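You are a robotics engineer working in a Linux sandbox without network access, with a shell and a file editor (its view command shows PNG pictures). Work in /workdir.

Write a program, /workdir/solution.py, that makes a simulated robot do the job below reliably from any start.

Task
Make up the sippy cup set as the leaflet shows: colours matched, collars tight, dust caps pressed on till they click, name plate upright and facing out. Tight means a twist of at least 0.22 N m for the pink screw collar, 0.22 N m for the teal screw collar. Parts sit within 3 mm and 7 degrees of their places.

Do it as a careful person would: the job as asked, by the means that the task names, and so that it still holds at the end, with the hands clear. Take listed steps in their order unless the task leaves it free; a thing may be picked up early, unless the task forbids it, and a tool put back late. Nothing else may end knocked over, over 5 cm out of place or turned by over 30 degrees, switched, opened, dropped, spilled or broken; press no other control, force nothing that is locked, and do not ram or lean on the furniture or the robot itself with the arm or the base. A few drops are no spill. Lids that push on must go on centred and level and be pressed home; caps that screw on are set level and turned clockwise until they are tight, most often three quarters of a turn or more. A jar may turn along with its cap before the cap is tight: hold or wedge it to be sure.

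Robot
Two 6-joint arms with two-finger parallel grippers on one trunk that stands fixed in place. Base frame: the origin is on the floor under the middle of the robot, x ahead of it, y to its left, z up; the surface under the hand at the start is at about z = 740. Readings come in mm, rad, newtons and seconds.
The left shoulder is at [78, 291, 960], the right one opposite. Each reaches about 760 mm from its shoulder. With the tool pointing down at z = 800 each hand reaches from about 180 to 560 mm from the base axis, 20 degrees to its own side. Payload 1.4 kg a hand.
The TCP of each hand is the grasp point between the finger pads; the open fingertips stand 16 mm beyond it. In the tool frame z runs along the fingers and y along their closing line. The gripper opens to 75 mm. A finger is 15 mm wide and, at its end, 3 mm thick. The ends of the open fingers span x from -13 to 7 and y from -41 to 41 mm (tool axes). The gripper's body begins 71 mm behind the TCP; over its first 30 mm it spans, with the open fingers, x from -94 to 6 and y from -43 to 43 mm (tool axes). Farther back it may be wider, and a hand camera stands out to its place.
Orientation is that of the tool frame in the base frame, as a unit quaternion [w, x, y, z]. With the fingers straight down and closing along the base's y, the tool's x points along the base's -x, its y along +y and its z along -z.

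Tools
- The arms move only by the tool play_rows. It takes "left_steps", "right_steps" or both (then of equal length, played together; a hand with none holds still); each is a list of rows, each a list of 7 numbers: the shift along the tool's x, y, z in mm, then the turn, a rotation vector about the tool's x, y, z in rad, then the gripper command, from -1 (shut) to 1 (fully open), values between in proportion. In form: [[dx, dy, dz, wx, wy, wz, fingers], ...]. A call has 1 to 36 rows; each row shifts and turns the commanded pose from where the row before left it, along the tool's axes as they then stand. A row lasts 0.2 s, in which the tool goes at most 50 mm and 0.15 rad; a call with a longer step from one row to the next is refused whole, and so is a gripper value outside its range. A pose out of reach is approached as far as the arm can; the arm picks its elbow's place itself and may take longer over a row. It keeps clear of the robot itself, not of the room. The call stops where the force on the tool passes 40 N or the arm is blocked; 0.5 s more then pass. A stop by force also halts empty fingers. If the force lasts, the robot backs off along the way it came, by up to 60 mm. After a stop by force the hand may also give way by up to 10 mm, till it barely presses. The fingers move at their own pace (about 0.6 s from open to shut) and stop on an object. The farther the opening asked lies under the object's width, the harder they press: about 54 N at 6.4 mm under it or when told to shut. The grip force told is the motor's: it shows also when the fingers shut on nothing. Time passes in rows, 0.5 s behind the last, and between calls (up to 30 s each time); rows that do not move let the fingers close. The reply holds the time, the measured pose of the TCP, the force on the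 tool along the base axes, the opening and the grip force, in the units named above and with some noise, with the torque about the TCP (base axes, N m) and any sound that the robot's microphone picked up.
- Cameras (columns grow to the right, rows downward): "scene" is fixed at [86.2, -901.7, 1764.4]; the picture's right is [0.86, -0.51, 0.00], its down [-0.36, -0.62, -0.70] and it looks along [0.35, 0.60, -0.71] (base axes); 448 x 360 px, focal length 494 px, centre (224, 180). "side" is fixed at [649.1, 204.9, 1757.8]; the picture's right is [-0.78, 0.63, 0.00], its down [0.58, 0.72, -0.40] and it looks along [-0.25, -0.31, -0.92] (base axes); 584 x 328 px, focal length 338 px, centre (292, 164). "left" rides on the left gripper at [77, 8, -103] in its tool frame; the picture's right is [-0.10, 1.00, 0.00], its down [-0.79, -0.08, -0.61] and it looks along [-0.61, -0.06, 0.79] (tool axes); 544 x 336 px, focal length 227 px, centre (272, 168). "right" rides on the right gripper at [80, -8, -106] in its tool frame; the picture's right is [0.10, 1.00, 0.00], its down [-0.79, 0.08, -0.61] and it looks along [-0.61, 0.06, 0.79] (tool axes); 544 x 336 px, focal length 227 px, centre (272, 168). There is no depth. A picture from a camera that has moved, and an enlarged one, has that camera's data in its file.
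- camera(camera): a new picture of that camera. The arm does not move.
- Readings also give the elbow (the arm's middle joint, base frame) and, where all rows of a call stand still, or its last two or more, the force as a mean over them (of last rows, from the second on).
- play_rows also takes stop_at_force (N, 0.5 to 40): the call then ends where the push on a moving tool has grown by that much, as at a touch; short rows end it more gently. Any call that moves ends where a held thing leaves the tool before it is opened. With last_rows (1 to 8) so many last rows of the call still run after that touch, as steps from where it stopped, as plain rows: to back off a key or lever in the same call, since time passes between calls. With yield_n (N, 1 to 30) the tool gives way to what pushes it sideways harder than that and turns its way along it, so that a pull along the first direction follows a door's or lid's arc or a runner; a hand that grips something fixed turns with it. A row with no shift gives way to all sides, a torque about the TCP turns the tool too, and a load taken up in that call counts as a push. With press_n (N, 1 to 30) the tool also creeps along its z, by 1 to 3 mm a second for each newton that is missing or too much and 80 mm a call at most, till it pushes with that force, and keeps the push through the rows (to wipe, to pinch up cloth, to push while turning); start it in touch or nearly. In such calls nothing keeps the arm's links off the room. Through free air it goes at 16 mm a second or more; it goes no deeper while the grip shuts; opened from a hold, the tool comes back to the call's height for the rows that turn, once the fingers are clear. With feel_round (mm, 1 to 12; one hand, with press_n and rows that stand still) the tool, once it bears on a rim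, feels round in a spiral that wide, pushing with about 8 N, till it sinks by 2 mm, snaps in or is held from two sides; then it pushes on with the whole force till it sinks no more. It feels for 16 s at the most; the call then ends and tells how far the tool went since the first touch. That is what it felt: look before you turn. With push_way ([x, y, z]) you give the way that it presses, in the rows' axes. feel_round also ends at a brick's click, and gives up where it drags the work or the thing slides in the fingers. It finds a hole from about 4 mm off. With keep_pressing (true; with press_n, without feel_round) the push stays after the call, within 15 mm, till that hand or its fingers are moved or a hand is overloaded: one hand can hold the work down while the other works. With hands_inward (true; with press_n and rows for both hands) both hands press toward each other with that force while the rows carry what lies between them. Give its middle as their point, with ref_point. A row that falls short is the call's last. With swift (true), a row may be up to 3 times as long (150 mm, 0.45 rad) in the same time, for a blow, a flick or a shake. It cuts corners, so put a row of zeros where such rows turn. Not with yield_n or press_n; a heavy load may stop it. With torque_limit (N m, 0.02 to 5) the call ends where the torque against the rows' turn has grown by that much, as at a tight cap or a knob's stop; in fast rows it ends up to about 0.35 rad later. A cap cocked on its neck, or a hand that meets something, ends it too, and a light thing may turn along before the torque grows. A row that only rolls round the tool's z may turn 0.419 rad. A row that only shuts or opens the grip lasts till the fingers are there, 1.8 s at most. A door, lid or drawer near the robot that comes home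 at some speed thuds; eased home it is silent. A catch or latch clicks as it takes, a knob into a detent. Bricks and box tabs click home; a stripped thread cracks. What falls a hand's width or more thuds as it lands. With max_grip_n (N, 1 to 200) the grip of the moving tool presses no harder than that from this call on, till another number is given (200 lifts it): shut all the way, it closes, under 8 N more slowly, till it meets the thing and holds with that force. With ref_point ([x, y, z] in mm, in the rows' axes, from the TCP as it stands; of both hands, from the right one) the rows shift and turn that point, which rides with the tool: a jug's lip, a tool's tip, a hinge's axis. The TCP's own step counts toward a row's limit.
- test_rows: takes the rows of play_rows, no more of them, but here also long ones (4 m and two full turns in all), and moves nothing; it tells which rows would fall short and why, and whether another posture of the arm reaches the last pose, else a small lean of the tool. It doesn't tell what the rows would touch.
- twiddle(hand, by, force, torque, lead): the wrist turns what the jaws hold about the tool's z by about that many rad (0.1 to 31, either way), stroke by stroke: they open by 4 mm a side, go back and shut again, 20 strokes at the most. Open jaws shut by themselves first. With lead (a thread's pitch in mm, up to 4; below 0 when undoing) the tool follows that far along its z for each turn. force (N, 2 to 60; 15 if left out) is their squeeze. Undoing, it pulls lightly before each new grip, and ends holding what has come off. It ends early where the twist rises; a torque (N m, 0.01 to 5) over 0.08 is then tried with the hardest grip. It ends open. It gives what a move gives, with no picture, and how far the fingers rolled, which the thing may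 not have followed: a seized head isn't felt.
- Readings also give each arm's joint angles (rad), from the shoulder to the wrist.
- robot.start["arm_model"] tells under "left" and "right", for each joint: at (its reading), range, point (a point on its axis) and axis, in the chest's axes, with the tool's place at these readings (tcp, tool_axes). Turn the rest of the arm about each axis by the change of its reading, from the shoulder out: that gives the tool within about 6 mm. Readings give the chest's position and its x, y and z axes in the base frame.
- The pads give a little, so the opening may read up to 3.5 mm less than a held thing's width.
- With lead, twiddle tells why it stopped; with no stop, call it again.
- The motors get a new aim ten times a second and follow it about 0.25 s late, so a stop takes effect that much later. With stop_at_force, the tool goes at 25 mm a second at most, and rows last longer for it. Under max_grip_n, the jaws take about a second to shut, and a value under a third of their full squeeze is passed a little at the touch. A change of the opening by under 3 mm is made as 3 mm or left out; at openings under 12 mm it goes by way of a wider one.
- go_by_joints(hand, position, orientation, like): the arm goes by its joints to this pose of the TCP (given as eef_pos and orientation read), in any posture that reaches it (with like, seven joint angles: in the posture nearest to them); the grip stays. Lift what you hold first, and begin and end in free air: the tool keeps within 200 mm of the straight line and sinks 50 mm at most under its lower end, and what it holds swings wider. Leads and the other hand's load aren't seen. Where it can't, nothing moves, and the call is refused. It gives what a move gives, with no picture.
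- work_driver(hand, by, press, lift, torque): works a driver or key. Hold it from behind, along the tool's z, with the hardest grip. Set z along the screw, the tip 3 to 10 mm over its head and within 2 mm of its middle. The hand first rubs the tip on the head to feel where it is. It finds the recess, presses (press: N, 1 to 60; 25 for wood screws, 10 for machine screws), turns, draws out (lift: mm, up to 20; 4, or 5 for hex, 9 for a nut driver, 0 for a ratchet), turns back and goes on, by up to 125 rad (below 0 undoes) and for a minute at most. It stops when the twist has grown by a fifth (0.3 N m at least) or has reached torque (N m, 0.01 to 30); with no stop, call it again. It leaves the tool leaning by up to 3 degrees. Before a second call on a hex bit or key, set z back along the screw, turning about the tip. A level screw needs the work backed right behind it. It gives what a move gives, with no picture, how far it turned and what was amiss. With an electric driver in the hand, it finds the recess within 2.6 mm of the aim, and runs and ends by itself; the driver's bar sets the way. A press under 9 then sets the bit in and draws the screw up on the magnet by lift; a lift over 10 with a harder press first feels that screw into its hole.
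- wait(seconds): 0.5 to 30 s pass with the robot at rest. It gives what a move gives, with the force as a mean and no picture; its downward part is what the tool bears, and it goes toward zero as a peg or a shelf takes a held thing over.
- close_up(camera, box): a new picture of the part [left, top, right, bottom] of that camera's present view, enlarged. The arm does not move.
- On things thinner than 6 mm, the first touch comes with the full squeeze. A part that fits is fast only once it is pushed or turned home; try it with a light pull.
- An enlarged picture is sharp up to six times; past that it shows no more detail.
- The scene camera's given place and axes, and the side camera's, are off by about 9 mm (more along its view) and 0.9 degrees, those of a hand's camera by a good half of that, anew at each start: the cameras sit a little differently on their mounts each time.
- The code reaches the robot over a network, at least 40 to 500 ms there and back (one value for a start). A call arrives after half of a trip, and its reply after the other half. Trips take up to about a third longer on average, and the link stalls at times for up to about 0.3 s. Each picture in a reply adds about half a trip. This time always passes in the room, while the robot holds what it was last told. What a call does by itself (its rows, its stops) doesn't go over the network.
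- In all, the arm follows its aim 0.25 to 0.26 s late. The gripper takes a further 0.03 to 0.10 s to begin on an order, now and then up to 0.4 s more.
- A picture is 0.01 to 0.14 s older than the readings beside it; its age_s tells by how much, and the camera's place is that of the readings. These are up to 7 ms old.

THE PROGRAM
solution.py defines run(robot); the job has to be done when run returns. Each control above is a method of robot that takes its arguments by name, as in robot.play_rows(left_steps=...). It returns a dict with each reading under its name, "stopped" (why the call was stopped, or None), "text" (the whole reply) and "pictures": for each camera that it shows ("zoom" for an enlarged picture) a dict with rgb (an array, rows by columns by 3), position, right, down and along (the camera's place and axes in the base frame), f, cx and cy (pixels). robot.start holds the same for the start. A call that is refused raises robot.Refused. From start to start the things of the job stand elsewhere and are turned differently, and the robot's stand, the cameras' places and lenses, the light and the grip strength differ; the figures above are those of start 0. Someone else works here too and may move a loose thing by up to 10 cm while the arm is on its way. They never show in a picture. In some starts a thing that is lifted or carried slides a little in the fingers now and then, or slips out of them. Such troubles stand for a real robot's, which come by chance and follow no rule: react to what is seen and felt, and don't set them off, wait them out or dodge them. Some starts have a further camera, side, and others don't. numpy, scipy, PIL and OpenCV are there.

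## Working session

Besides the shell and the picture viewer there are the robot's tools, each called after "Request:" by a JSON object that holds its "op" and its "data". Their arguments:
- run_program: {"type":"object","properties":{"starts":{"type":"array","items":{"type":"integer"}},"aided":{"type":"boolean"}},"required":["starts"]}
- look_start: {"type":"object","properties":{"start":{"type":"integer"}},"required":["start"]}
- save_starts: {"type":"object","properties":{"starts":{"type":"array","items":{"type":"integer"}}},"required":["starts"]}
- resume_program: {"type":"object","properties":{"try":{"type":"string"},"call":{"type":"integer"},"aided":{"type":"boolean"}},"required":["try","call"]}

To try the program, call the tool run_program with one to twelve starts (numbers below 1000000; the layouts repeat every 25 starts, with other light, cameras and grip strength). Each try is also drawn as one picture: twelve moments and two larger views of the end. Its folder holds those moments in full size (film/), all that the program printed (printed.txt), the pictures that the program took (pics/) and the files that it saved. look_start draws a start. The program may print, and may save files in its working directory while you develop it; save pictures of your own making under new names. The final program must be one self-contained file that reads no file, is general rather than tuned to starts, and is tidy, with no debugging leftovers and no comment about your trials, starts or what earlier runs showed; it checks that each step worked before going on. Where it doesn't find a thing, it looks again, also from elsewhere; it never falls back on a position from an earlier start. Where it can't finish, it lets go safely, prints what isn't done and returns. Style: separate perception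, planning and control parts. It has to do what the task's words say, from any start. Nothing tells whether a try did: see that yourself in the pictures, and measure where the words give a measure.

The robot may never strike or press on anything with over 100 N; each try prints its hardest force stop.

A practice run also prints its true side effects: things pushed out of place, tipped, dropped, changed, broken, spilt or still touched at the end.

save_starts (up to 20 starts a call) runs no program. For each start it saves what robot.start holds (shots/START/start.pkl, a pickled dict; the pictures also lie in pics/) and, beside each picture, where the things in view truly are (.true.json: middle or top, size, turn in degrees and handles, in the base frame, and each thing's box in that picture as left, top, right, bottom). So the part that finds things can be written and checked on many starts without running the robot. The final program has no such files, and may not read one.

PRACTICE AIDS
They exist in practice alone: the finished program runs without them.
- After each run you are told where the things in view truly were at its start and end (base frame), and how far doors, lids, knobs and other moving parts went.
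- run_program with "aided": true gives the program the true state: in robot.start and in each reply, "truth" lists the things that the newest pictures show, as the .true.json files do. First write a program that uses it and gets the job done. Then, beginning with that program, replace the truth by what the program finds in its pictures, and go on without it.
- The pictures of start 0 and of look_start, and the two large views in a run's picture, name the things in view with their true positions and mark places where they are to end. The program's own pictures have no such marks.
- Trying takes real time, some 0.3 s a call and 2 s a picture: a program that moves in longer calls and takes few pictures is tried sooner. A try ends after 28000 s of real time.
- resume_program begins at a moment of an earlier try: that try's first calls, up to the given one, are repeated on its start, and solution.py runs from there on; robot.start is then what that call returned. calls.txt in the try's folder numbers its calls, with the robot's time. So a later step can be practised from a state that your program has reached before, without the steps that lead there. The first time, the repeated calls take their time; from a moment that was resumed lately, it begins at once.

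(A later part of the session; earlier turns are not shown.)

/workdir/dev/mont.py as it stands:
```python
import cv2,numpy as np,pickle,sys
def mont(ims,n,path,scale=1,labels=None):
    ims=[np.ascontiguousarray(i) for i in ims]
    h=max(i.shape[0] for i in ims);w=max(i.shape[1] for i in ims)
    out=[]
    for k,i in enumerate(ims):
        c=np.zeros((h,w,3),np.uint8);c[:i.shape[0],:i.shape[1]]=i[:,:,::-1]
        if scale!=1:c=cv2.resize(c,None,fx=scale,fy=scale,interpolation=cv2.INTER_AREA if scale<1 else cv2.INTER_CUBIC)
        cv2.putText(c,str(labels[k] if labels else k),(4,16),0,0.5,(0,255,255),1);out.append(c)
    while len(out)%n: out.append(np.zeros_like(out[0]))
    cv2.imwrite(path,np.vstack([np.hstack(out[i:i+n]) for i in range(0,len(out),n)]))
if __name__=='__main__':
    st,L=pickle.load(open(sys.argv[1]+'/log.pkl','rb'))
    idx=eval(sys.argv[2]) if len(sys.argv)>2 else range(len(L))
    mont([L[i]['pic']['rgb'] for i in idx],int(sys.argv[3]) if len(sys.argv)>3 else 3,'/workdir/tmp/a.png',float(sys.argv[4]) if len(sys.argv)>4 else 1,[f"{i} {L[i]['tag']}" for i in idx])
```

```bash
cd /workdir; cat src/47_tracking.py src/48_scene.py src/50_grasps.py src/30_models.py
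```

```text
# ======================================================================
# Perception: following a thing whose pose is roughly known.
# ======================================================================

def compass(count):
    return circle((0, 0, 0), 1.0, 2 * np.pi / (count + 0.5))[0]


# Steps that a thing may have made unseen: pushed aside, caught askew on its seat, spun round, swung in the fingers.
PUSHED = [np.r_[way * mm, 0, 0, 0] for way in compass(8) for mm in (9, 18)]
PUSHED += [np.r_[0, 0, 0, UP * degrees * DEG] for degrees in (-8, 8)]
ASKEW = [np.r_[0, 0, mm, way * degrees * DEG] for way in compass(8) for mm, degrees in ((4, 12), (9, 25), (18, 12))]
ASKEW += [np.r_[0, 0, mm, 0, 0, 0] for mm in (0, 8, 16, 24)] + PUSHED[:-2:4]
SPUN = [np.r_[0, 0, 0, UP * degrees * DEG] for degrees in range(-90, 90, 10)]
SWUNG = [np.r_[0, 0, mm, 0, degrees * DEG, 0] for mm in (0, 7) for degrees in (0, -12, 12, -25, 25, -40, 40)]
SWUNG += [np.r_[0, 0, 0, degrees * DEG, 0, 0] for degrees in (-12, 12)]


def askew(thing):
    """The steps by which a part may be caught askew on its seat. The plate can only be so in its own plane."""
    if thing.kind != "plate":
        return ASKEW
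    along, across = thing.pose[:3, :2].T
    return [np.r_[along * mm + UP * lift, across * degrees * DEG]
            for mm in (-8, 0, 8) for lift, degrees in ((0, 0), (7, -9), (7, 9), (14, 0))]


def searched(thing, steps, doubt, views, others):
    """Fits a thing that may have made any of these steps. Gives the best fit's quality and the thing."""
    starts = [thing.at(thing.after(step)) for step in steps]
    rough = sorted((best_step(start, draws(doubt, 400), views, others, 2.5) for start in starts), key=lambda r: -r[0])
    return max((settled(thing.at(pose), doubt, views, others) for _, pose in rough[:4]), key=lambda r: r[0])


def clearly_better(quality, than):
    return quality > max(1.15 * than + 0.02, BELIEVABLE)


def track_held(held, view, mount, others):
    """The quality of a held thing's fit and its pose in the tool frame."""
    tool = view.pose @ inv(mount)
    others = [other.at(inv(tool) @ other.pose) for other in others]
    view, trial = copy.copy(view), held.at(held.pose, held.doubt)
    view.pose, trial.pivot = mount, apply(inv(held.pose), PAD_MIDDLE)
    quality = Fit([view], [trial], others).run(2.5).quality(trial)
    # The plate is seen edge on, so that many far poses fit it about as well as the true one.
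    if held.kind != "plate" or quality < 0.35:
        far_quality, far = searched(trial, SWUNG, spread((4, 1, 4), (3, 6, 3)), [view], others)
        if clearly_better(far_quality, quality):
            return far_quality, far.pose
    return quality, trial.pose


def track(thing, steps, views, ground, others, camera_doubt):
    """Fits a thing near its known pose or after one of these steps, and the camera to it and the things of the ground.

    Gives the fit's quality and what doubt is left about the camera.
    """
    offset = lever(thing.middle - views[0].eye)
    doubt = thing.doubt + offset @ camera_doubt @ offset.T
    trial, expected = thing.at(thing.pose, doubt), thing.hub
    trial.pose = best_step(trial, draws(doubt, 600), views[:1], others, 1.5)[1]
    quality = Fit(views[:1], [trial], others).run(2.5).quality(trial)
    if steps and quality < PLAIN_FIT:
        free = np.any(steps, axis=0)
        far_quality, far = searched(thing, steps, doubt + free * spread(2.5, 5), views[:1], others)
        if clearly_better(far_quality, quality):
            quality, trial, expected = far_quality, far, nudged(expected, free * difference(far.hub, expected))
    if quality < 0.7 * BELIEVABLE:
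        return quality, camera_doubt
    trial.doubt = thing.doubt
    fit = Fit(views, [trial, *ground], [trial, *others], 4 * camera_doubt, priors={trial.name: expected}).run(1.5)
    thing.pose = trial.pose
    return quality, fit.doubt()


def has_strayed(thing, view, others):
    """Whether a view plainly shows that a thing is no longer where it was."""
    if length(thing.middle - view.eye) > 400 or len(thing.outline(view, others)[0]) < 25:
        return False
    trial = thing.at(thing.pose, spread(2, 2))
    return Fit([view], [trial], others).run(4).quality(trial) < 0.9 * BELIEVABLE


def sits(thing, pose):
    """Whether a thing is at a pose, as nearly as a look can tell."""
    return length((thing.pose - pose)[:3, 3]) < 3.5 and angle_between(thing.pose[:3, 2], pose[:3, 2]) < 9 * DEG
# ======================================================================
# Perception: all that is known about the table.
# ======================================================================

COLOURS = ("teal", "pink")
# How much a part may differ from where its seat says it is, along and about its own axes.
PLAY = {"ring": spread((1, 1, 0.5), (0.5, 0.5, 4)), "collar": spread((1, 1, 1.5), (0.2, 0.2, 1)),
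        "cap": spread(1, (2, 2, 1)), "plate": spread((0.5, 0.7, 0.2), (1.5, 0.2, 0.3))}
NO_PLAY = spread((1, 1, 0.2), (0.1, 0.1, 1))


def seated(thing, pose):
    """A thing on a seat, with the play that it has there."""
    axes = linalg.block_diag(pose[:3, :3], pose[:3, :3])
    return thing.at(pose, axes @ PLAY.get(thing.kind, NO_PLAY) @ axes.T)


def is_over(thing, base, size):
    return np.all(np.abs(apply(inv(base.pose), thing.middle)[:2]) < np.array(size[:2]) / 2)


def holder_seats(scene):
    return [scene.things["board"].pose @ level_frame(*HOLDER_AT, yaw) for yaw in (0, np.pi)]


def kit():
    """The things to find, the big ones first because they hide the others. A spout is named after its cup."""
    things = [Thing("stand", "stand", colour="wood")]
    things += [Thing(f"block {n}", "block", colour="wood") for n in (1, 2)]
    for kind, shade in (("cup", "pale "), ("ring", ""), ("collar", ""), ("cap", "pale ")):
        things += [Thing(f"{colour} {kind}", kind, colour=shade + colour) for colour in COLOURS]
    things += [Thing(f"{colour} spout", "spout", colour="white") for colour in COLOURS]
    return things + [Thing("plate", "plate", colour="purple")]


class Scene:
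    """The things whose place is known, by name. The parts that are in the set ride on the stand."""

    def __init__(self):
        self.things, self.riders, self.clutter = {}, {}, Clutter([])
        self.strayed, self.stale = set(), True

    def others(self, *things):
        names = [thing.name for thing in things]
        return [other for other in self.things.values() if other.name not in names]

    def put(self, thing):
        known = self.things.setdefault(thing.name, thing)
        known.pose, known.doubt = thing.pose, thing.doubt
        return known

    def remove(self, thing):
        self.things.pop(thing.name, None)
        self.riders.pop(thing.name, None)

    def mount(self, thing, pose):
        self.put(seated(thing, pose))
        self.riders[thing.name] = inv(self.things["stand"].pose) @ pose

    def carry_riders(self):
        for name, seat in self.riders.items():
            self.things[name].pose = self.things["stand"].pose @ seat

    def stack(self, thing):
        """A thing, and the parts of the set that stand on it if it is the stand or a cup."""
        riders = [self.things[name] for name in self.riders if name != thing.name]
        if thing.kind == "cup" and thing.name in self.riders:
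            return [thing] + [rider for rider in riders if rider.name.split()[0] == thing.name.split()[0]]
        return [thing] + riders * (thing.kind == "stand")

    def is_on_stand(self, thing):
        stand = self.things.get("stand", thing)
        return stand is not thing and is_over(thing, stand, STAND_SIZE)

    def move_board(self, motion):
        """Notes that the board has slid, with all that is on it."""
        board = self.things["board"]
        for thing in [thing for thing in self.others() if is_over(thing, board, BOARD_SIZE)]:
            thing.pose = motion @ thing.pose

    def watch(self, view, target, load):
        """Notes that the scene is stale if a bystander has left its place, once for each of them."""
        for thing in self.others():
            loose = thing.kind not in ("board", "plate") and thing.name not in self.riders
            if loose and thing is not target and thing.name not in self.strayed:
                if has_strayed(thing, view, self.others() + load):
                    self.strayed.add(thing.name)
                    self.stale = True

    def seat(self, thing):
        """The name of what a part goes on, and the part's pose in the frame of that."""
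        colour = thing.name.split()[0]
        if thing.kind == "plate":
            return "stand", frame((0, SLOT_Y, SLOT_FLOOR))
        if thing.kind == "cup":
            return "stand", frame((*WELLS[colour], WELL_FLOOR))
        anchor, height = SEATS[thing.kind]
        return f"{colour} {anchor}", frame(UP * height)

    def searches(self, thing, views):
        """Ever wider searches for a thing. Each gives the score that is good enough for it, and its finds."""
        others = self.others(thing)

        def tried(guesses, reach, turn=2):
            seen = [(guess, best_views(views, guess.middle, others)) for guess in guesses]
            return [judge(guess, near, others, reach, turn) for guess, near in seen if near]

        anchor, seat = self.seat(thing) if thing.kind not in ("stand", "block") else (None, None)
        seats = [self.things[anchor].pose @ seat] if anchor in {"stand", *self.riders} & self.things.keys() else []
        if thing.kind == "plate":
            yield 1.2 * BELIEVABLE, tried([seated(thing, pose) for pose in holder_seats(self) + seats], 0)
        poses = [self.things[thing.name].pose] if thing.name in self.things else []
        if thing.kind == "block":
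            poses += [frame((*t.middle[:2], BOARD_Z)) for t in others if t.kind == "ring" and t.name not in self.riders]
        yield 1.5 * BELIEVABLE, tried(map(thing.at, poses), 2.5)
        yield BELIEVABLE, candidates(thing, views, others, hunches(thing, views, others, self.clutter))
        for on_seat in map(thing.at, seats):
            steps = askew(on_seat) + SPUN * (thing.kind == "ring")
            yield BELIEVABLE, tried([thing.at(on_seat.after(step)) for step in steps], 3, 5)

    def find(self, thing, views):
        """Looks for a thing in located pictures, and notes where it is or that it is missing."""
        best = BELIEVABLE, None
        for enough, finds in self.searches(thing, views):
            best = max([best, *finds], key=lambda find: find[0])
            if best[0] > enough:
                break
        if best[1]:
            self.put(best[1])
        elif not (thing.kind == "stand" and self.riders):
            self.remove(thing)

    def take_stock(self, views):
        """Finds all the loose things, and then once more those that were hidden by the others."""
        for thing in kit():
            if thing.name not in self.riders:
                self.find(thing, views)
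            self.carry_riders()
        for thing in self.missing():
            self.find(thing, views)
        self.stale = False

    def missing(self):
        return [thing for thing in kit() if thing.name not in self.things]
# ======================================================================
# Planning: the ways to handle each kind of thing.
# ======================================================================

# How hard a kind is gripped (N) and from how far it is approached; how high it is lifted to come clear of its seat,
# how high over the seat it is lined up for the last time, and how high it is let go.
Handling = collections.namedtuple("Handling", "squeeze stand_off lift entry drop")
HANDLING = {
    "cup": Handling(25, 90, 25, 17, 0.5),
    "ring": Handling(18, 50, 32, 27, 4.0),
    "spout": Handling(10, 55, 20, 9, 0.7),
    "collar": Handling(25, 50, 38, 11, 0.3),
    "cap": Handling(12, 60, 32, 9, 1.3),
    "plate": Handling(48, 50, 24, 17.5, 6.0),
}


class Grasp:
    """A tool pose in a thing's frame, with the thing's width there and a cost.

    The pads meet the thing at a point that lies depth beyond the TCP. Grasps of one family differ only
    by a symmetry of the thing, so that it can be taken with one and set down with another.
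    """

    def __init__(self, family, point, depth, width, yaw, tilt, skew=0, roll=0, cost=0.0):
        twist = frame(R=rot([skew * DEG, 0, 0]) @ rot(UP * roll * DEG))
        self.tool = pointing(point, yaw * DEG, tilt * DEG) @ twist @ frame((0, 0, -depth))
        self.family, self.width, self.square = (family, tilt, skew, roll), width, not skew and not roll
        self.cost = cost + (skew / 11) ** 2 + (max(abs(tilt - 15) - 10, 0) / 22) ** 2
        self.opening = min(width + 20, OPENING) if width else 0.0

    def as_held(self, held):
        """This grasp for a thing that truly sits at held in the hand."""
        other = copy.copy(self)
        other.tool, other.cost = inv(held), 0.0
        return other


def contact(toe, depth, tilt):
    """Where the pads meet a thing's axis when the fingertips reach down to the height toe."""
    return UP * (toe + (16 - depth) * abs(np.cos(tilt * DEG)) + 7 * abs(np.sin(tilt * DEG)))


def round_grasps(toe, depth, width, tilts=range(-35, 92, 7), skews=(0, -10, 10, -20, 20)):
    return [Grasp(toe, contact(toe, depth, tilt), depth, width, yaw, tilt, skew)
            for yaw in range(0, 360, 15) for tilt in tilts for skew in skews]


def ring_grasps():
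    """Across the rim, clear of the handles; or, for a ring that lies on its side, by the faces of its rim."""
    across = [Grasp(yaw % 180, contact(43, 11, tilt), 11, 58, yaw, tilt, skew,
                    cost=(max(abs(yaw % 180 - 90) - 40, 0) / 20) ** 2)
              for yaw in (*range(34, 147, 8), *range(214, 327, 8))
              for tilt in range(-49, 57, 7) for skew in (0, -12, 12)]
    by_faces = [Grasp(yaw % 180, rot(UP * yaw * DEG) @ (-26, 0, 50), 10, 8, yaw, tilt, roll=roll)
                for yaw in (*range(45, 136, 15), *range(225, 316, 15)) for tilt in (80, 90) for roll in (-90, 90)]
    return across + by_faces


def plate_grasps():
    """By its faces, near its upper edge."""
    return [Grasp((x, yaw), (x, 0, 38), 10, PLATE_SIZE[1], yaw, tilt, cost=(x / 20) ** 2)
            for x in range(-32, 33, 8) for yaw in (0, 180) for tilt in range(-10, 51, 5)]


GRASPS = {
    "cup": (round_grasps(52, 0, 58, range(-70, 77, 7), (0, -10, 10))
            + round_grasps(9, 5, 58, range(90, 141, 7), (0, -10, 10))),
    "ring": ring_grasps(),
    "spout": round_grasps(11.6, 10, 23),
    "collar": round_grasps(2.5, 11, 56),
    "cap": round_grasps(3, 8, 48),
    "plate": plate_grasps(),
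}
# Shut fingers, with the lowest corner of their tips just over the top of a cap. The wrist yields when they slant.
POKES = [Grasp(None, contact(CAP_HEIGHT + 4, 16, tilt) + rot(UP * yaw * DEG) @ (5, 0, 0), 16, 0, yaw, tilt,
               cost=(tilt / 20) ** 2)
         for yaw in range(0, 360, 15) for tilt in range(7, 50, 7)]
# ======================================================================
# The things of the job, each in its own frame with z up from its foot.
# ======================================================================

TABLE_Z = 740.0
BOARD_SIZE = (740.0, 220.0, 9.0)
BOARD_Z = TABLE_Z + BOARD_SIZE[2]
GRID = 20.0
HOLDER_AT, HOLDER_SIZE = np.array([270.0, -70.0, 0.0]), np.array([106.0, 22.0, 14.0])
STAND_SIZE = (250.0, 105.0, 26.0)
WELLS = {"pink": (-68.0, 7.0), "teal": (68.0, 7.0)}
WELL_RADIUS, WELL_FLOOR = 29.5, 12.0
SLOT_Y, SLOT_HALF, SLOT_FLOOR = -40.0, (45.5, 1.9), 12.0
PLATE_SIZE = (90.0, 3.0, 46.0)
CUP_SHOULDER, CUP_RIM = 86.0, 110.0
RING_ON_BLOCK = 3.0
# What each part goes on, and how high its foot then sits over the foot of that.
SEATS = {"ring": ("cup", 40.5), "spout": ("cup", 104.3), "collar": ("cup", 105.5), "cap": ("collar", 16.0)}
COLLAR_DOWN, THREAD_PITCH = 100.0, 3.7
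CAP_HEIGHT = 34.0
ROUND = ("cup", "spout", "collar", "cap")


def cuboid(size, foot=(0, 0, 0)):
    return Box(foot + np.multiply(size, (-0.5, -0.5, 0)), foot + np.multiply(size, (0.5, 0.5, 1)))


def stand_marks(spacing):
    top = STAND_SIZE[2]
    x, y = SLOT_HALF
    wells = [circle((wx, wy, top), WELL_RADIUS, spacing) for wx, wy in WELLS.values()]
    sides = [stroke((-x, SLOT_Y + s * y, top), (x, SLOT_Y + s * y, top), spacing) for s in (-1, 1)]
    ends = [stroke((s * x, SLOT_Y - y, top), (s * x, SLOT_Y + y, top), spacing) for s in (-1, 1)]
    return joined(wells + sides + ends)


def grid_lines():
    """The middle of every side of the board's squares."""
    x, y = (int(s / 2 / GRID) * GRID for s in BOARD_SIZE[:2])
    return joined([stroke((-x, v, 0), (x, v, 0), GRID) for v in np.arange(-y, y + 1, GRID)]
                  + [stroke((v, -y, 0), (v, y, 0), GRID) for v in np.arange(-x, x + 1, GRID)])


HANDLE = np.array([(27, 0, 50), (41, 0, 50), (48.5, 0, 46.5), (52.5, 0, 37), (52.5, 0, 23), (44, 0, 2.5)])

SHAPES = {
    "board": Shape(cuboid(BOARD_SIZE, (0, 0, -BOARD_SIZE[2])), cuboid(HOLDER_SIZE, HOLDER_AT), lines=grid_lines()),
    "stand": Shape(cuboid(STAND_SIZE), marks=[stand_marks]),
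    "block": Shape(Lathe([(0, 0), (27, 0), (27, 49), (21, 49), (21, 54), (0, 54)])),
    "cup": Shape(Lathe([(0, 0), (27, 0), (29, 3), (29, 84.8), (28, 86), (22.2, 86), (22.2, 110), (19.5, 110),
                        (19.5, 80), (0, 80)])),
    "ring": Shape(Lathe([(23.6, 46), (29, 46), (29, 54), (23.6, 54)]), Tube(HANDLE, 4), Tube(HANDLE * [-1, 1, 1], 4)),
    "spout": Shape(Lathe([(0, 0), (17.5, 0), (17.5, 5.7), (22.2, 5.7), (22.2, 8.7), (11.5, 8.7), (11.5, 23.4),
                          (5.6, 34.4), (5.1, 35.7), (0, 35.7)])),
    "collar": Shape(Lathe([(23, 0), (28, 0), (28, 15), (27, 16), (20.4, 16), (20.4, 21), (12.6, 21), (12.6, 13),
                           (23, 13)])),
    "cap": Shape(Lathe([(22, 0), (24, 0), (23.9, 23.3), (22.3, 27.6), (19.5, 30.4), (10, 33.4), (0, 34), (0, 32),
                        (19, 28), (22, 23)])),
    "plate": Shape(cuboid(PLATE_SIZE)),
}
```

```bash
cd /workdir; cat dev/x_dbg.py; cat dev/lg.sh; cat dev/ev.sh; cat dev/show.py; cat dev/lk.py
```

```text
import pickle,time,traceback,os,sys
np.set_printoptions(precision=1,suppress=True,linewidth=200,legacy="1.25")
LOGF=open('log.txt','w');PICS=[];CALLS=[0];TRUTH={};Q={}
def log(*a): print('[%d]'%CALLS[0],*a,file=LOGF,flush=True)
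class Spy:
    def __init__(s,r): s.r=r;s.start=r.start;s.Refused=r.Refused
    def __getattr__(s,n):
        f=getattr(s.r,n)
        def g(**k):
            CALLS[0]+=1;o=f(**k)
            for t in o.get('truth') or []: TRUTH[t['name']+(str(round(t['centre'][1]/60)) if 'spout' in t['name'] or 'block' in t['name'] else '')]=t
            if n not in('camera','close_up'):
                sd='left' if 'left_steps' in k else 'right';Q['clock']=o['clock']
                extra=[l for l in o['text'].split('\n') if l and not l.startswith(('clock','left_','right_','chest','truth','left joints','right joints'))]
                log('   ',n,sd[0],len(k.get(sd+'_steps',[])),{a:b for a,b in k.items() if 'steps' not in a} or '',np.array(o[sd+'_eef_pos']),'F',np.array(o[sd+'_contact_force']),'M',o[sd+'_moment'],'gap',o[sd+'_finger_gap'],o[sd+'_grip_force'],o['stopped'] or '',' '.join(extra)[:400])
            return o
        return g
def _draw(im,view,P,col):
    for u in view.project(P)[0]:
        if abs(u).max()<5000: cv2.circle(im,(int(u[0]*16),int(u[1]*16)),14,col,-1,cv2.LINE_AA,4)
def snap(view,things,others,label):
    im=np.clip(view.rgb,0,255).astype('u1')
    for t,c in zip(things,((255,255,0),(255,0,0),(0,255,0),(0,255,0))):
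        if t: _draw(im,view,t.outline(view,others,9)[0],c)
    cv2.putText(im,'%d %s'%(CALLS[0],label),(4,16),0,.5,(0,255,255),1);os.makedirs('dbg',exist_ok=True);cv2.imwrite('dbg/%04d.jpg'%CALLS[0],im[:,:,::-1])
def D(A,B): return difference(A,B)*[1,1,1,57.3,57.3,57.3]
def pack(v): return (cv2.imencode('.png',np.clip(v.rgb,0,255).astype('u1'))[1],v.f,v.centre,v.pose)
def things_of(sc): return [(t.name,t.kind,t.pose,t.doubt,t.colour) for t in sc.others()]
_track=track
def track(thing,steps,views,*a):
    p=thing.pose;r=_track(thing,steps,views,*a);Q['stand' if len(views)==1 else 'target']=(round(r[0],2),D(thing.pose,p));return r
_th=track_held
def track_held(*a):
    r=_th(*a);Q['held']=round(r[0],2);return r
_cu=Eye.close_up
def close_up(self,view,P):
    z=_cu(self,view,P);Q['views']=[z,view];return z
Eye.close_up=close_up
_look=Eye.look
def look(self,target=None,held=None,steps=(),spot=None):
    t0=self.tool;p0=target and target.pose;h0=held and held.pose;before=things_of(self.scene)
    for k in('stand','target','held'): Q.pop(k,None)
    ok=_look(self,target,held,steps,spot);views=Q['views'];load=held and held.at(self.tool@held.pose)
    s=Q.get('stand');t=Q.get('target')
    log('look',self.arm.side[0],'' if ok else 'FAIL','dtool',D(self.tool,t0)[:3],*(('|',target.name,t[0],t[1],target.pose[:3,3]) if t else ()),*(('| stand',s[0],s[1][[0,1,5]]) if s else ()),*(('| held',Q['held'],D(held.pose,h0)) if held else ()))
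    snap(views[0],[target,load],self.scene.others()+([load] if load else []),'%s %s'%(target and target.name,t and t[0]))
    PICS.append(dict(call=CALLS[0],views=[pack(v) for v in views],mount=self.calibration.mount,gap=self.arm.gap,target=target and target.name,held=held and (held.name,held.kind,held.pose,held.colour,h0,held.doubt),things=things_of(self.scene),before=before,p0=p0))
    return ok
Eye.look=look
def _wrap(cls,name,fmt):
    f=cls[name] if isinstance(cls,dict) else getattr(cls,name)
    def g(*a,**k):
        log('>',name,fmt(*a))
        try: return f(*a,**k)
        except Mishap as e: log('! ',name,e);raise
    if isinstance(cls,dict): cls[name]=g
    else: setattr(cls,name,g)
_wrap(Hand,'approach',lambda s,t,g:(s.side,t.name,g.family,t.pose[:3,3],round(lean(t.pose)/DEG)))
_wrap(Hand,'line_up',lambda s,a,seat,h,w:(h,w))
_wrap(Hand,'lower',lambda s,a,seat,h,*f:(h,f,'miss',D(shifted(a.pose@seat,UP*h),s.load.pose)))
_wrap(Hand,'set_down',lambda s,a,seat:(a.name,(a.pose@seat)[:3,3]))
_wrap(Hand,'withdraw',lambda s:s.side if s.grasp else '-')
_wrap(Hand,'travel',lambda s,T,*a:(s.side,T[:3,3]))
_wrap(Job,'survey',lambda s:'')
_wrap(Job,'inspect',lambda s,t,*a:t.name)
_wrap(globals(),'screw',lambda h,c,g,a,t:(c.name,g.family,round(a/DEG),round(t.angle/DEG)))
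_wrap(globals(),'swivel',lambda h,c,g,a:(c.name,g.family,round(a/DEG)))
_wrap(globals(),'press_on',lambda h,c,g:(c.name,g.family))
_note=Thread.note
def note(self,step,twist):
    _note(self,step,twist);log('twist',round(self.angle/DEG),'%.2f'%twist,'run %.2f'%np.median(self.running),'snug'*bool(self.snug),'TIGHT'*bool(self.tight))
Thread.note=note
_sits=sits
def sits(t,p):
    r=_sits(t,p)
    if length((t.pose-p)[:3,3])<40: log('sits',t.name,r,D(t.pose,p))
    return r
_find=Scene.find
def find(self,thing,views):
    was=self.things.get(thing.name);was=was and was.pose;_find(self,thing,views);t=self.things.get(thing.name)
    if was is None or t is None or length((was-t.pose)[:3,3])>3: log('find',thing.name,t and t.pose[:3,3],t and round(lean(t.pose)/DEG),'was',None if was is None else was[:3,3])
Scene.find=find
_mb=Scene.move_board
def move_board(self,m):
    log('MISHAP(no) board slid',D(m@self.things['board'].pose,self.things['board'].pose));_mb(self,m)
Scene.move_board=move_board
_hs=has_strayed
def has_strayed(t,*a):
    r=_hs(t,*a)
    if r: log('MISHAP(no) strayed',t.name)
    return r
_stock=Scene.take_stock
def take_stock(self,views):
    pickle.dump(([(*pack(v),v.mount) for v in views],things_of(self),self.riders,self.clutter.outside),open('survey_%d.pkl'%CALLS[0],'wb'));_stock(self,views)
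Scene.take_stock=take_stock
_ach=Job.achieve
def achieve(self,step,*a):
    nm=(step.args[0] if hasattr(step,'args') else step.__name__)+' '+a[0]
    if SKIP:
        if SKIP[0]==nm: SKIP.pop()
        return True
    log('STEP',nm);r=_ach(self,step,*a);log('DONE' if r else 'FAILED',nm,'clock',Q.get('clock'));save_state(self,nm);return r
Job.achieve=achieve;SKIP=[]
_fh=Job.free_hands
def free_hands(self):
    e=sys.exc_info()[1]
    if e: log('MISHAP',e)
    _fh(self)
Job.free_hands=free_hands
def save_state(job,tag):
    S=dict(things=things_of(job.scene),riders=job.scene.riders,clutter=job.scene.clutter.outside,call=CALLS[0],hands={},tag=tag)
    for s,h in job.hands.items():
        c=h.eye.calibration;S['hands'][s]=dict(balance=h.eye.balance,told=c.told_mount,mount=c.mount,sights=c.sights,solver=c.solver,weights=getattr(c,'weights',None),fix=h.eye.fix,aim=h.arm.aim,sag=h.arm.sag,jaws=h.arm.jaws,parked=h.parked)
    pickle.dump(S,open('state_%d.pkl'%CALLS[0],'wb'))
def restore(job,S):
    job.scene.things={a[0]:Thing(*a) for a in S['things']};job.scene.clutter.outside=S['clutter'];job.scene.riders=S['riders'];job.scene.stale=False
    for s,h in job.hands.items():
        d=S['hands'][s];c=h.eye.calibration;h.eye.balance=d['balance'];c.told_mount=d['told'];c.mount=d['mount'];c.sights=d['sights'];c.solver=d['solver'];c.weights=d['weights'];h.eye.fix=d['fix'];h.arm.aim=d['aim'];h.arm.jaws=d['jaws'];h.arm.sag=d['sag'];h.parked=d['parked']
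def load_state(robot,run,call):
    S=pickle.load(open(f'/workdir/runs/{run}/state_{call}.pkl','rb'));now=robot.start;robot.start=st=pickle.load(open(f'/workdir/runs/{run}/start.pkl','rb'));job=Job(robot);robot.start=now
    pickle.dump(st,open('start.pkl','wb'));restore(job,S);CALLS[0]=S['call'];SKIP.append(S['tag']);o=robot.wait(seconds=0.5)
    for h in job.hands.values(): h.arm.note(o)
    return job
_run=run
def main(robot): _run(robot)
def resume(robot,run,call):
    job=load_state(robot,run,call);print(job.make_up());job.clear_off()
def run(robot):
    robot=Spy(robot);t0=time.time()
    if 'arm_model' in robot.start: pickle.dump(robot.start,open('start.pkl','wb'))
    try: main(robot)
    except Exception: log(traceback.format_exc());print(traceback.format_exc()[-600:])
    pickle.dump(PICS,open('looks.pkl','wb'));log('T',time.time()-t0,'cpu',time.process_time())
def tr(n):
    t=TRUTH.get(n);return t and (t['centre'],t['yaw'],t['tilt'])
#!/bin/bash
# lg.sh run from to [noplay]
f=$(ls -d /workdir/runs/$1*|head -1)/log.txt
awk -v a=$2 -v b=$3 '{ if (match($0,/^\[[0-9]+\]/)) n=substr($0,2,RLENGTH-2)+0; if (n>=a && n<=b) print }' $f | ( [ -n "$4" ] && grep -v -E 'play_rows [lr] [0-9]+  \[.*[0-9] +$' || cat ) | sed 's/array//g; s/np.float64//g; s/  */ /g; s/play_rows //; s/stops so far.*//; s/\[ /[/g; s/\. / /g; s/[(),]//g' | cut -c1-${W:-220}
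#!/bin/bash
# ev.sh RUNNO : events of all starts of a run
for d in /workdir/runs/$1*; do echo "== $(basename $d)"; grep -E '^\[[0-9]+\] (DONE|FAILED|MISHAP|look.*FAIL|sits.*False|T |! .*stopped)' $d/log.txt | sed 's/  */ /g; s/ clock.*//' | awk '{ if ($2=="DONE") printf "%s%s.%s ", $1, substr($3,1,4), substr($4,1,1); else printf "\n   %s\n", substr($0,1,'${W:-150}') }' | grep -v '^$'; done
import sys,glob,cv2,numpy as np
sys.path.insert(0,'/workdir/dev')
from mont import mont
r=sorted(glob.glob('/workdir/runs/%s*'%sys.argv[1]))[0];a,b=int(sys.argv[2]),int(sys.argv[3]);sc=float(sys.argv[4]) if len(sys.argv)>4 else .75
F=[f for f in sorted(glob.glob(r+'/dbg/*.jpg')) if a<=int(f[-8:-4])<=b]
mont([cv2.imread(f)[:,:,::-1] for f in F],int(1650/544/sc),'/workdir/tmp/a.png',sc,['']*len(F))
from util import *
def looks(run):
    return {l['call']:l for l in pickle.load(open(sorted(_g.glob(f'/workdir/runs/{run}*'))[0]+'/looks.pkl','rb'))}
import glob as _g
def unpack(l):
    V=[]
    for png,f,c,pose in l['views']:
        v=View(dict(rgb=cv2.imdecode(png,1),f=f,cx=c[0]+.5,cy=c[1]+.5),pose);v.block_gripper(l['mount'],l['gap']);V.append(v)
    return V,{a[0]:Thing(*a) for a in l['things']}
```

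View /workdir/tmp/a.png

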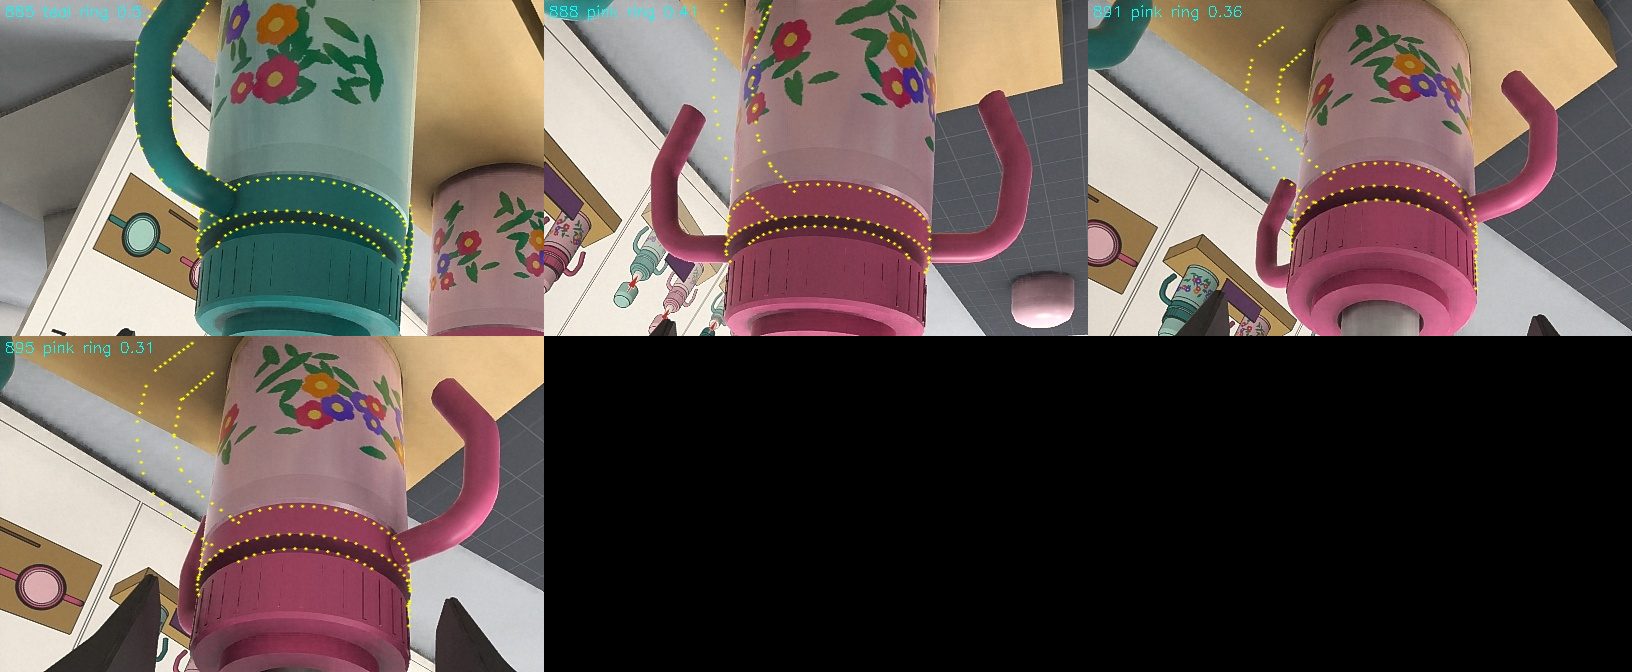

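```bash
cd /workdir; cat src/40_vision.py
```

```text
# ======================================================================
# Perception: pictures, and fitting a shape's edges to them.
# ======================================================================

def ramp(value, low, high):
    return np.clip((value - low) / (high - low), 0, 1)


def white_balance(rgb):
    """Gains that make the commonest pale colour of a picture, which is the table's, a neutral grey."""
    logs = np.log(np.asarray(rgb, float)[::3, ::3, :3].reshape(-1, 3) + 4)
    logs = logs[logs.mean(1) > np.median(logs.mean(1))]
    casts, cast = logs - logs.mean(1, keepdims=True), np.zeros(3)
    for width in (0.15, 0.1, 0.06, 0.04, 0.03):
        weight = np.exp(-np.sum((casts - cast) ** 2, axis=1) / width ** 2) + 1e-9
        cast = weight @ casts / weight.sum()
    return np.exp(-cast)


def likeness(rgb, colour):
    logs = np.log(rgb + 6)
    red, blue, light = logs[..., 0] - logs[..., 1], logs[..., 2] - logs[..., 1], logs.mean(-1)
    if colour in ("black", "white"):
        plain = ramp(np.hypot(red, blue), 0.2, 0.12)
        dark = ramp(np.percentile(light, 85) - light, 0.45, 0.7)
        if colour == "black":
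            return plain * dark
        table = plain * (1 - dark)
        around = cv2.blur(table * light, (61, 61)) / (cv2.blur(table, (61, 61)) + 1e-6)
        return table * ramp(light - around - 2 * blue, 0.06, 0.2)
    bluish = blue / (np.abs(red) + 0.03)
    rosy = ramp(bluish, -0.45, -0.1) * ramp(bluish, 0.8, 0.65)
    minty = ramp(np.abs(bluish), 0.75, 0.5)
    return ramp(light, 2.9, 3.3) * {
        "pink": ramp(red, 0.42, 0.55) * rosy,
        "pale pink": ramp(red, 0.09, 0.16) * ramp(red, 0.55, 0.42) * rosy,
        "teal": ramp(-red, 0.42, 0.55) * minty,
        "pale teal": ramp(-red, 0.09, 0.16) * ramp(-red, 0.55, 0.42) * minty,
        "purple": ramp(red, 0.12, 0.22) * ramp(bluish, -0.5, -0.2) * ramp(rgb[..., 0], 160, 125),
        "wood": ramp(red, 0.06, 0.12) * ramp(-blue, 0.16, 0.26),
    }[colour]


class View:
    """A picture with the pose of its camera (columns: right, down, along)."""

    def __init__(self, picture, pose=None, balance=1.0):
        self.rgb = (np.asarray(picture["rgb"])[..., :3] * balance).astype(np.float32)
        self.f = float(picture["f"])
        self.centre = np.array([picture["cx"], picture["cy"]]) - 0.5
        self.size = np.array(self.rgb.shape[1::-1])
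        if pose is None:
            axes = np.c_[picture["right"], picture["down"], picture["along"]]
            pose = frame(picture["position"], Rotation.from_matrix(axes).as_matrix())
        self.pose = pose
        self.blocked, self.mount = np.zeros(self.rgb.shape[:2], bool), None
        self.smooth = cv2.GaussianBlur(self.rgb, (0, 0), 0.7)
        self.maps = {}

    @property
    def eye(self):
        return self.pose[:3, 3]

    def project(self, P):
        C = (np.asarray(P, float) - self.eye) @ self.pose[:3, :3]
        depth = np.maximum(C[..., 2:], 1.0)
        return self.centre + self.f * C[..., :2] / depth, depth[..., 0]

    def ray(self, uv):
        xy = (np.asarray(uv, float) - self.centre) / self.f
        return np.concatenate([xy, np.ones_like(xy[..., :1])], -1) @ self.pose[:3, :3].T

    def on_level(self, uv, z):
        ray = self.ray(uv)
        return self.eye + ray * ((z - self.eye[2]) / np.minimum(ray[..., 2:], -1e-3))

    def contains(self, uv, margin=2):
        return np.all((uv >= margin) & (uv <= self.size - 1 - margin), axis=-1)

    def shows(self, P):
        """Which points are in the picture and not behind the fingers."""
        uv, depth = self.project(P)
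        px = np.clip(np.round(uv), 0, self.size - 1).astype(int)
        behind = self.blocked[px[..., 1], px[..., 0]]
        if self.mount is not None:
            behind &= apply(self.mount @ inv(self.pose), P)[..., 0] < FINGER_FRONT
        return self.contains(uv) & (depth > 20) & ~behind

    def sees(self, P, things):
        """Which points are shown and not behind any of these things."""
        seen = self.shows(P)
        for thing in things:
            if seen.any():
                seen[seen] = ~thing.hides(P[seen], self.eye)
        return seen

    def block_gripper(self, mount, gap):
        """Marks the pixels that the gripper covers; mount is the camera's pose in the tool frame."""
        covered = np.zeros(self.rgb.shape[:2], np.uint8)
        for piece in gripper_pieces(gap):
            corners = self.project(apply(self.pose @ inv(mount), piece))[0]
            cv2.fillConvexPoly(covered, cv2.convexHull(np.round(corners).astype(np.int32)), 1)
        self.blocked, self.mount = cv2.dilate(covered, np.ones((5, 5), np.uint8)) > 0, mount

    def grain(self, blur):
        """The direction of nearby edges at each pixel, as the cosine and sine of twice their normal's angle."""
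        if blur not in self.maps:
            gx, gy = (cv2.Sobel(self.smooth, -1, *axis) / 8 for axis in ((1, 0), (0, 1)))
            xx, xy, yy = (np.mean(v, axis=-1) for v in (gx * gx, gx * gy, gy * gy))
            field = np.dstack([xx - yy, 2 * xy]) / (xx + yy + 3.0 ** 2)[..., None]
            self.maps[blur] = cv2.GaussianBlur(field, (0, 0), blur) * np.float32(np.hypot(1, blur / 1.2))
        return self.maps[blur]

    def tint(self, colour):
        """How much each pixel looks like a colour, from 0 to 1."""
        if colour not in self.maps:
            self.maps[colour] = likeness(self.smooth, colour).astype(np.float32)
        return self.maps[colour]

    def sample(self, image, uv):
        flat = uv.reshape(len(uv), -1, 2).astype(np.float32)
        values = cv2.remap(image, flat[..., 0], flat[..., 1], cv2.INTER_LINEAR, borderMode=cv2.BORDER_REPLICATE)
        return values.reshape(uv.shape[:-1] + image.shape[2:])

    def across(self, P, T):
        """Pixels of edge points, their normals there, and the pixels moved along these per mm of each point."""
        uv, depth = self.project(P)
        tangent = unit(self.project(P + 0.2 * T)[0] - uv)
        normal = np.c_[-tangent[:, 1], tangent[:, 0]]
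        inward = -np.einsum("ij,ij->i", normal, uv - self.centre)
        slope = np.c_[self.f * normal, inward] / depth[:, None] @ self.pose[:3, :3].T
        return uv, normal, slope

    def profiles(self, uv, normal, reach, width):
        """Colours along each normal from -reach to reach, averaged along the edge."""
        tangent = np.c_[normal[:, 1], -normal[:, 0]]
        out = np.arange(-reach, reach + 1)[None, :, None, None] * normal[:, None, None]
        side = np.arange(-width, width + 1)[None, None, :, None] * tangent[:, None, None]
        return self.sample(self.smooth, uv[:, None, None] + out + side).mean(2)


class Sighting:
    """Edge points of a shape in one view, each with the likeliest places of a picture edge beside it."""

    PEAKS = 4

    def __init__(self, view, P, T, reach, lines=False):
        self.view, self.lines = view, lines
        self.uv, self.normal, _ = view.across(P, T)
        if lines:
            grey = view.profiles(self.uv, self.normal, reach + 3, 3).mean(-1)
            response = grey[:, 2:-2] - (grey[:, :-4] + grey[:, 4:]) / 2
            response *= 3 * (np.abs(grey[:, :-4] - grey[:, 4:]) < 8)
        else:
            colours = view.profiles(self.uv, self.normal, reach + 2, 1)
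            step = colours[:, 2:] - colours[:, :-2]
            grey = step.mean(-1, keepdims=True)
            response = np.sqrt(grey[..., 0] ** 2 + 4 * np.mean((step - grey) ** 2, axis=-1))
        left, middle, right = response[:, :-2], response[:, 1:-1], response[:, 2:]
        peak = np.where((middle > left) & (middle >= right), middle, 0)
        offset = np.arange(-reach, reach + 1) + (right - left) / (2 * np.maximum(2 * middle - left - right, 1e-6))
        offset = np.clip(offset, -reach - 1, reach + 1)
        peak *= view.contains(self.uv[:, None] + offset[..., None] * self.normal[:, None], 1)
        best = np.argsort(-peak, axis=1)[:, :self.PEAKS]
        self.offsets = np.take_along_axis(offset, best, 1)
        peak = np.maximum(np.take_along_axis(peak, best, 1), 0)
        self.strengths = peak ** 2 / (peak ** 2 + 8.0 ** 2) * np.sqrt(peak / (peak[:, :1] + 1e-6))

    def match(self, P, T, tolerance):
        """For the points as they now lie: miss in pixels, its weight, and its slope."""
        uv, _, slope = self.view.across(P, T)
        miss = self.offsets - np.einsum("ij,ij->i", uv - self.uv, self.normal)[:, None]
        merit = self.strengths / (1 + (miss / tolerance) ** 2) ** 2
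        rows, best = np.arange(len(P)), merit.argmax(1)
        return miss[rows, best], merit[rows, best], slope


class Thing:
    """A thing of some kind at a pose.

    The doubt is the covariance of a step about its pivot, or None where the pose counts as exact.
    """

    def __init__(self, name, kind, pose=None, doubt=None, colour=None):
        self.name, self.kind, self.shape, self.colour = name, kind, SHAPES[kind], colour
        self.pose, self.doubt, self.pivot = pose, doubt, self.shape.middle

    def at(self, pose, doubt=None):
        other = copy.copy(self)
        other.pose, other.doubt = pose, doubt
        return other

    def after(self, step):
        """The pose after a step about the pivot."""
        return nudged(self.hub, step) @ frame(-self.pivot)

    @property
    def hub(self):
        return self.pose @ frame(self.pivot)

    @property
    def middle(self):
        return apply(self.pose, self.shape.middle)

    @property
    def skin(self):
        return apply(self.pose, self.shape.skin)

    def distance(self, P):
        return self.shape.distance(apply(inv(self.pose), P))

    def hides(self, P, eye):
        back = inv(self.pose)
        return self.shape.hides(apply(back, P), apply(back, eye))

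    def pixel_size(self, view):
        """How many mm a pixel of the view covers on this thing."""
        return (self.distance(view.eye[None])[0] + min(self.shape.radius / 2, 40)) / view.f

    def outline(self, view, others=(), pixels=7, lines=False):
        """Points and tangents of the edges (or lines) that the view shows of this thing."""
        spacing = GRID if lines else pixels * self.pixel_size(view)
        P, T = self.shape.lines if lines else self.shape.edges(apply(inv(self.pose), view.eye), spacing)
        P, T = apply(self.pose, P), T @ self.pose[:3, :3].T
        apart = np.linalg.norm(view.project(P + spacing * T)[0] - view.project(P)[0], axis=1)
        share = np.minimum(apart / (0.6 * pixels), 1)
        if lines:
            share *= np.abs(np.sum(view.across(P, T)[2] * np.cross(T, UP), axis=1)) * GRID > pixels
        seen = np.diff(np.floor(np.cumsum(share) + 0.5), prepend=0) > 0
        seen[seen] = view.sees(P[seen], [other for other in others if other.name != self.name])
        return P[seen], T[seen]


class Group:
    """The shape of things that move as one, in the frame of the first. Rings, which sit loosely, give no edges."""

    lines = None

    def __init__(self, things):
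        first = things[0]
        self.members = [thing.at(inv(first.pose) @ thing.pose) for thing in things]
        self.sparse, self.middle, self.radius = first.shape.sparse, first.shape.middle, first.shape.radius

    def distance(self, P):
        return np.min([member.distance(P) for member in self.members], axis=0)

    def hides(self, P, eye):
        return np.any([member.hides(P, eye) for member in self.members], axis=0)

    def edges(self, eye, spacing):
        strokes = []
        for member in self.members:
            if member.kind != "ring":
                P, T = member.shape.edges(apply(inv(member.pose), eye), spacing)
                strokes.append((apply(member.pose, P), T @ member.pose[:3, :3].T))
        P, T = joined(strokes)
        seen = ~self.hides(P, eye)
        return P[seen], T[seen]


def grouped(things):
    """The first of these things, with the shape of them all."""
    whole = copy.copy(things[0])
    if len(things) > 1:
        whole.shape = Group(things)
    return whole


def spread(shift, turn):
    """A pose covariance from standard deviations of the shift (mm) and the turn (degrees)."""
    return np.diag(np.r_[np.ones(3) * shift, np.ones(3) * turn * DEG] ** 2)


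# A fit of the first quality is no chance likeness; one of the second leaves no room for a clearly better one.
BELIEVABLE, PLAIN_FIT = 0.24, 0.55


class Fit:
    """Moves things, and the camera if it is in doubt, until their edges lie on those of the pictures.

    With a camera_doubt, all the views were taken from one place. The priors name where a thing's hub
    or the camera is expected, if not where it starts.
    """

    def __init__(self, views, things, others=(), camera_doubt=None, priors=()):
        self.views, self.things, self.others = views, things, list(others)
        self.loose = [t for t in things if t.doubt is not None]
        self.moves_camera, priors = camera_doubt is not None, dict(priors)
        self.priors = [(priors.get(t.name, t.hub), np.linalg.inv(t.doubt)) for t in self.loose]
        if self.moves_camera:
            self.priors.append((priors.get("camera", views[0].pose), np.linalg.inv(camera_doubt)))

    def poses(self):
        return [t.hub for t in self.loose] + [self.views[0].pose] * self.moves_camera

    def run(self, reach, finest=0.0):
        """Looks for edges up to reach mm away, then ever nearer, down to a pixel or two."""
        pixel = min(t.pixel_size(v) for t in self.things for v in self.views)
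        while True:
            sightings = self.sight(reach)
            for _ in range(4):
                self.step(sightings, reach / 3)
            if reach < max(2.5 * pixel, finest):
                return self
            reach /= 2.2

    def sight(self, reach):
        sightings = []
        for view, thing in itertools.product(self.views, self.things):
            pixel, back = thing.pixel_size(view), inv(thing.pose)
            ruled = thing.shape.lines is not None and reach < GRID / 3
            for lines in (False, True)[:1 + ruled]:
                P, T = thing.outline(view, self.others, lines=lines)
                if len(P):
                    sighting = Sighting(view, P, T, int(np.clip(reach / pixel, 3, 40)), lines)
                    sightings.append((thing, sighting, apply(back, P), T @ back[:3, :3].T, pixel))
        return sightings

    def step(self, sightings, tolerance):
        size = 6 * len(self.priors)
        normal, pull = np.zeros((size, size)), np.zeros(size)
        self.support, self.tally = 0.0, {t.name: np.zeros(2) for t in self.things}
        for thing, sighting, P, T, pixel in sightings:
            P, T = apply(thing.pose, P), T @ thing.pose[:3, :3].T
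            width = max(tolerance / pixel, 0.9)
            miss, merit, slope = sighting.match(P, T, width)
            self.support += merit.sum()
            if not sighting.lines:
                self.tally[thing.name] += merit.sum(), len(merit)
            J = np.zeros((len(P), size))
            if thing.doubt is not None:
                k = 6 * self.loose.index(thing)
                J[:, k:k + 6] = np.c_[slope, np.cross(P - thing.hub[:3, 3], slope)]
            if self.moves_camera:
                J[:, -6:] = -np.c_[slope, np.cross(P - sighting.view.eye, slope)]
            weight = merit / width
            normal += J.T @ (J * weight[:, None])
            pull += J.T @ (weight * miss)
        self.strain = 0.0
        for i, (pose, (prior, firmness)) in enumerate(zip(self.poses(), self.priors)):
            k, back = slice(6 * i, 6 * i + 6), difference(prior, pose)
            normal[k, k] += firmness
            pull[k] += firmness @ back
            self.strain += back @ firmness @ back
        self.covariance = np.linalg.inv(normal)
        steps = (self.covariance @ pull).reshape(-1, 6)
        for thing, step in zip(self.loose, steps):
            thing.pose = thing.after(step)
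        if self.moves_camera:
            pose = nudged(self.views[0].pose, steps[-1])
            for view in self.views:
                view.pose = pose

    def quality(self, thing):
        """The share of the thing's edge points that found their edge."""
        found, sought = self.tally[thing.name]
        return found / (sought + 8)

    def doubt(self, thing=None):
        """What doubt is left about a thing, or else about the camera."""
        k = 6 * (len(self.loose) if thing is None else self.loose.index(thing))
        return self.covariance[k:k + 6, k:k + 6]


def edge_scores(view, P, T, moved, blur):
    """For each set of moved points (n, points, 3), how many of them lie on edges that run their way."""
    normal = view.across(P, T)[1]
    twice = np.c_[normal[:, 0] ** 2 - normal[:, 1] ** 2, 2 * normal[:, 0] * normal[:, 1]]
    uv = view.project(moved)[0]
    return (np.minimum(np.sum(view.sample(view.grain(blur), uv) * twice, -1), 1) * view.contains(uv)).sum(1)


def stepped(P, steps, pivot):
    """Points after each of many steps about a pivot."""
    return (P - pivot) @ Rotation.from_rotvec(-steps[:, 3:]).as_matrix() + pivot + steps[:, None, :3]


def draws(doubt, count):
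    """Steps spread as the doubt says, the first of them none at all."""
    steps = np.random.default_rng(0).multivariate_normal(np.zeros(6), doubt, count, check_valid="ignore")
    steps[0] = 0
    return steps
```

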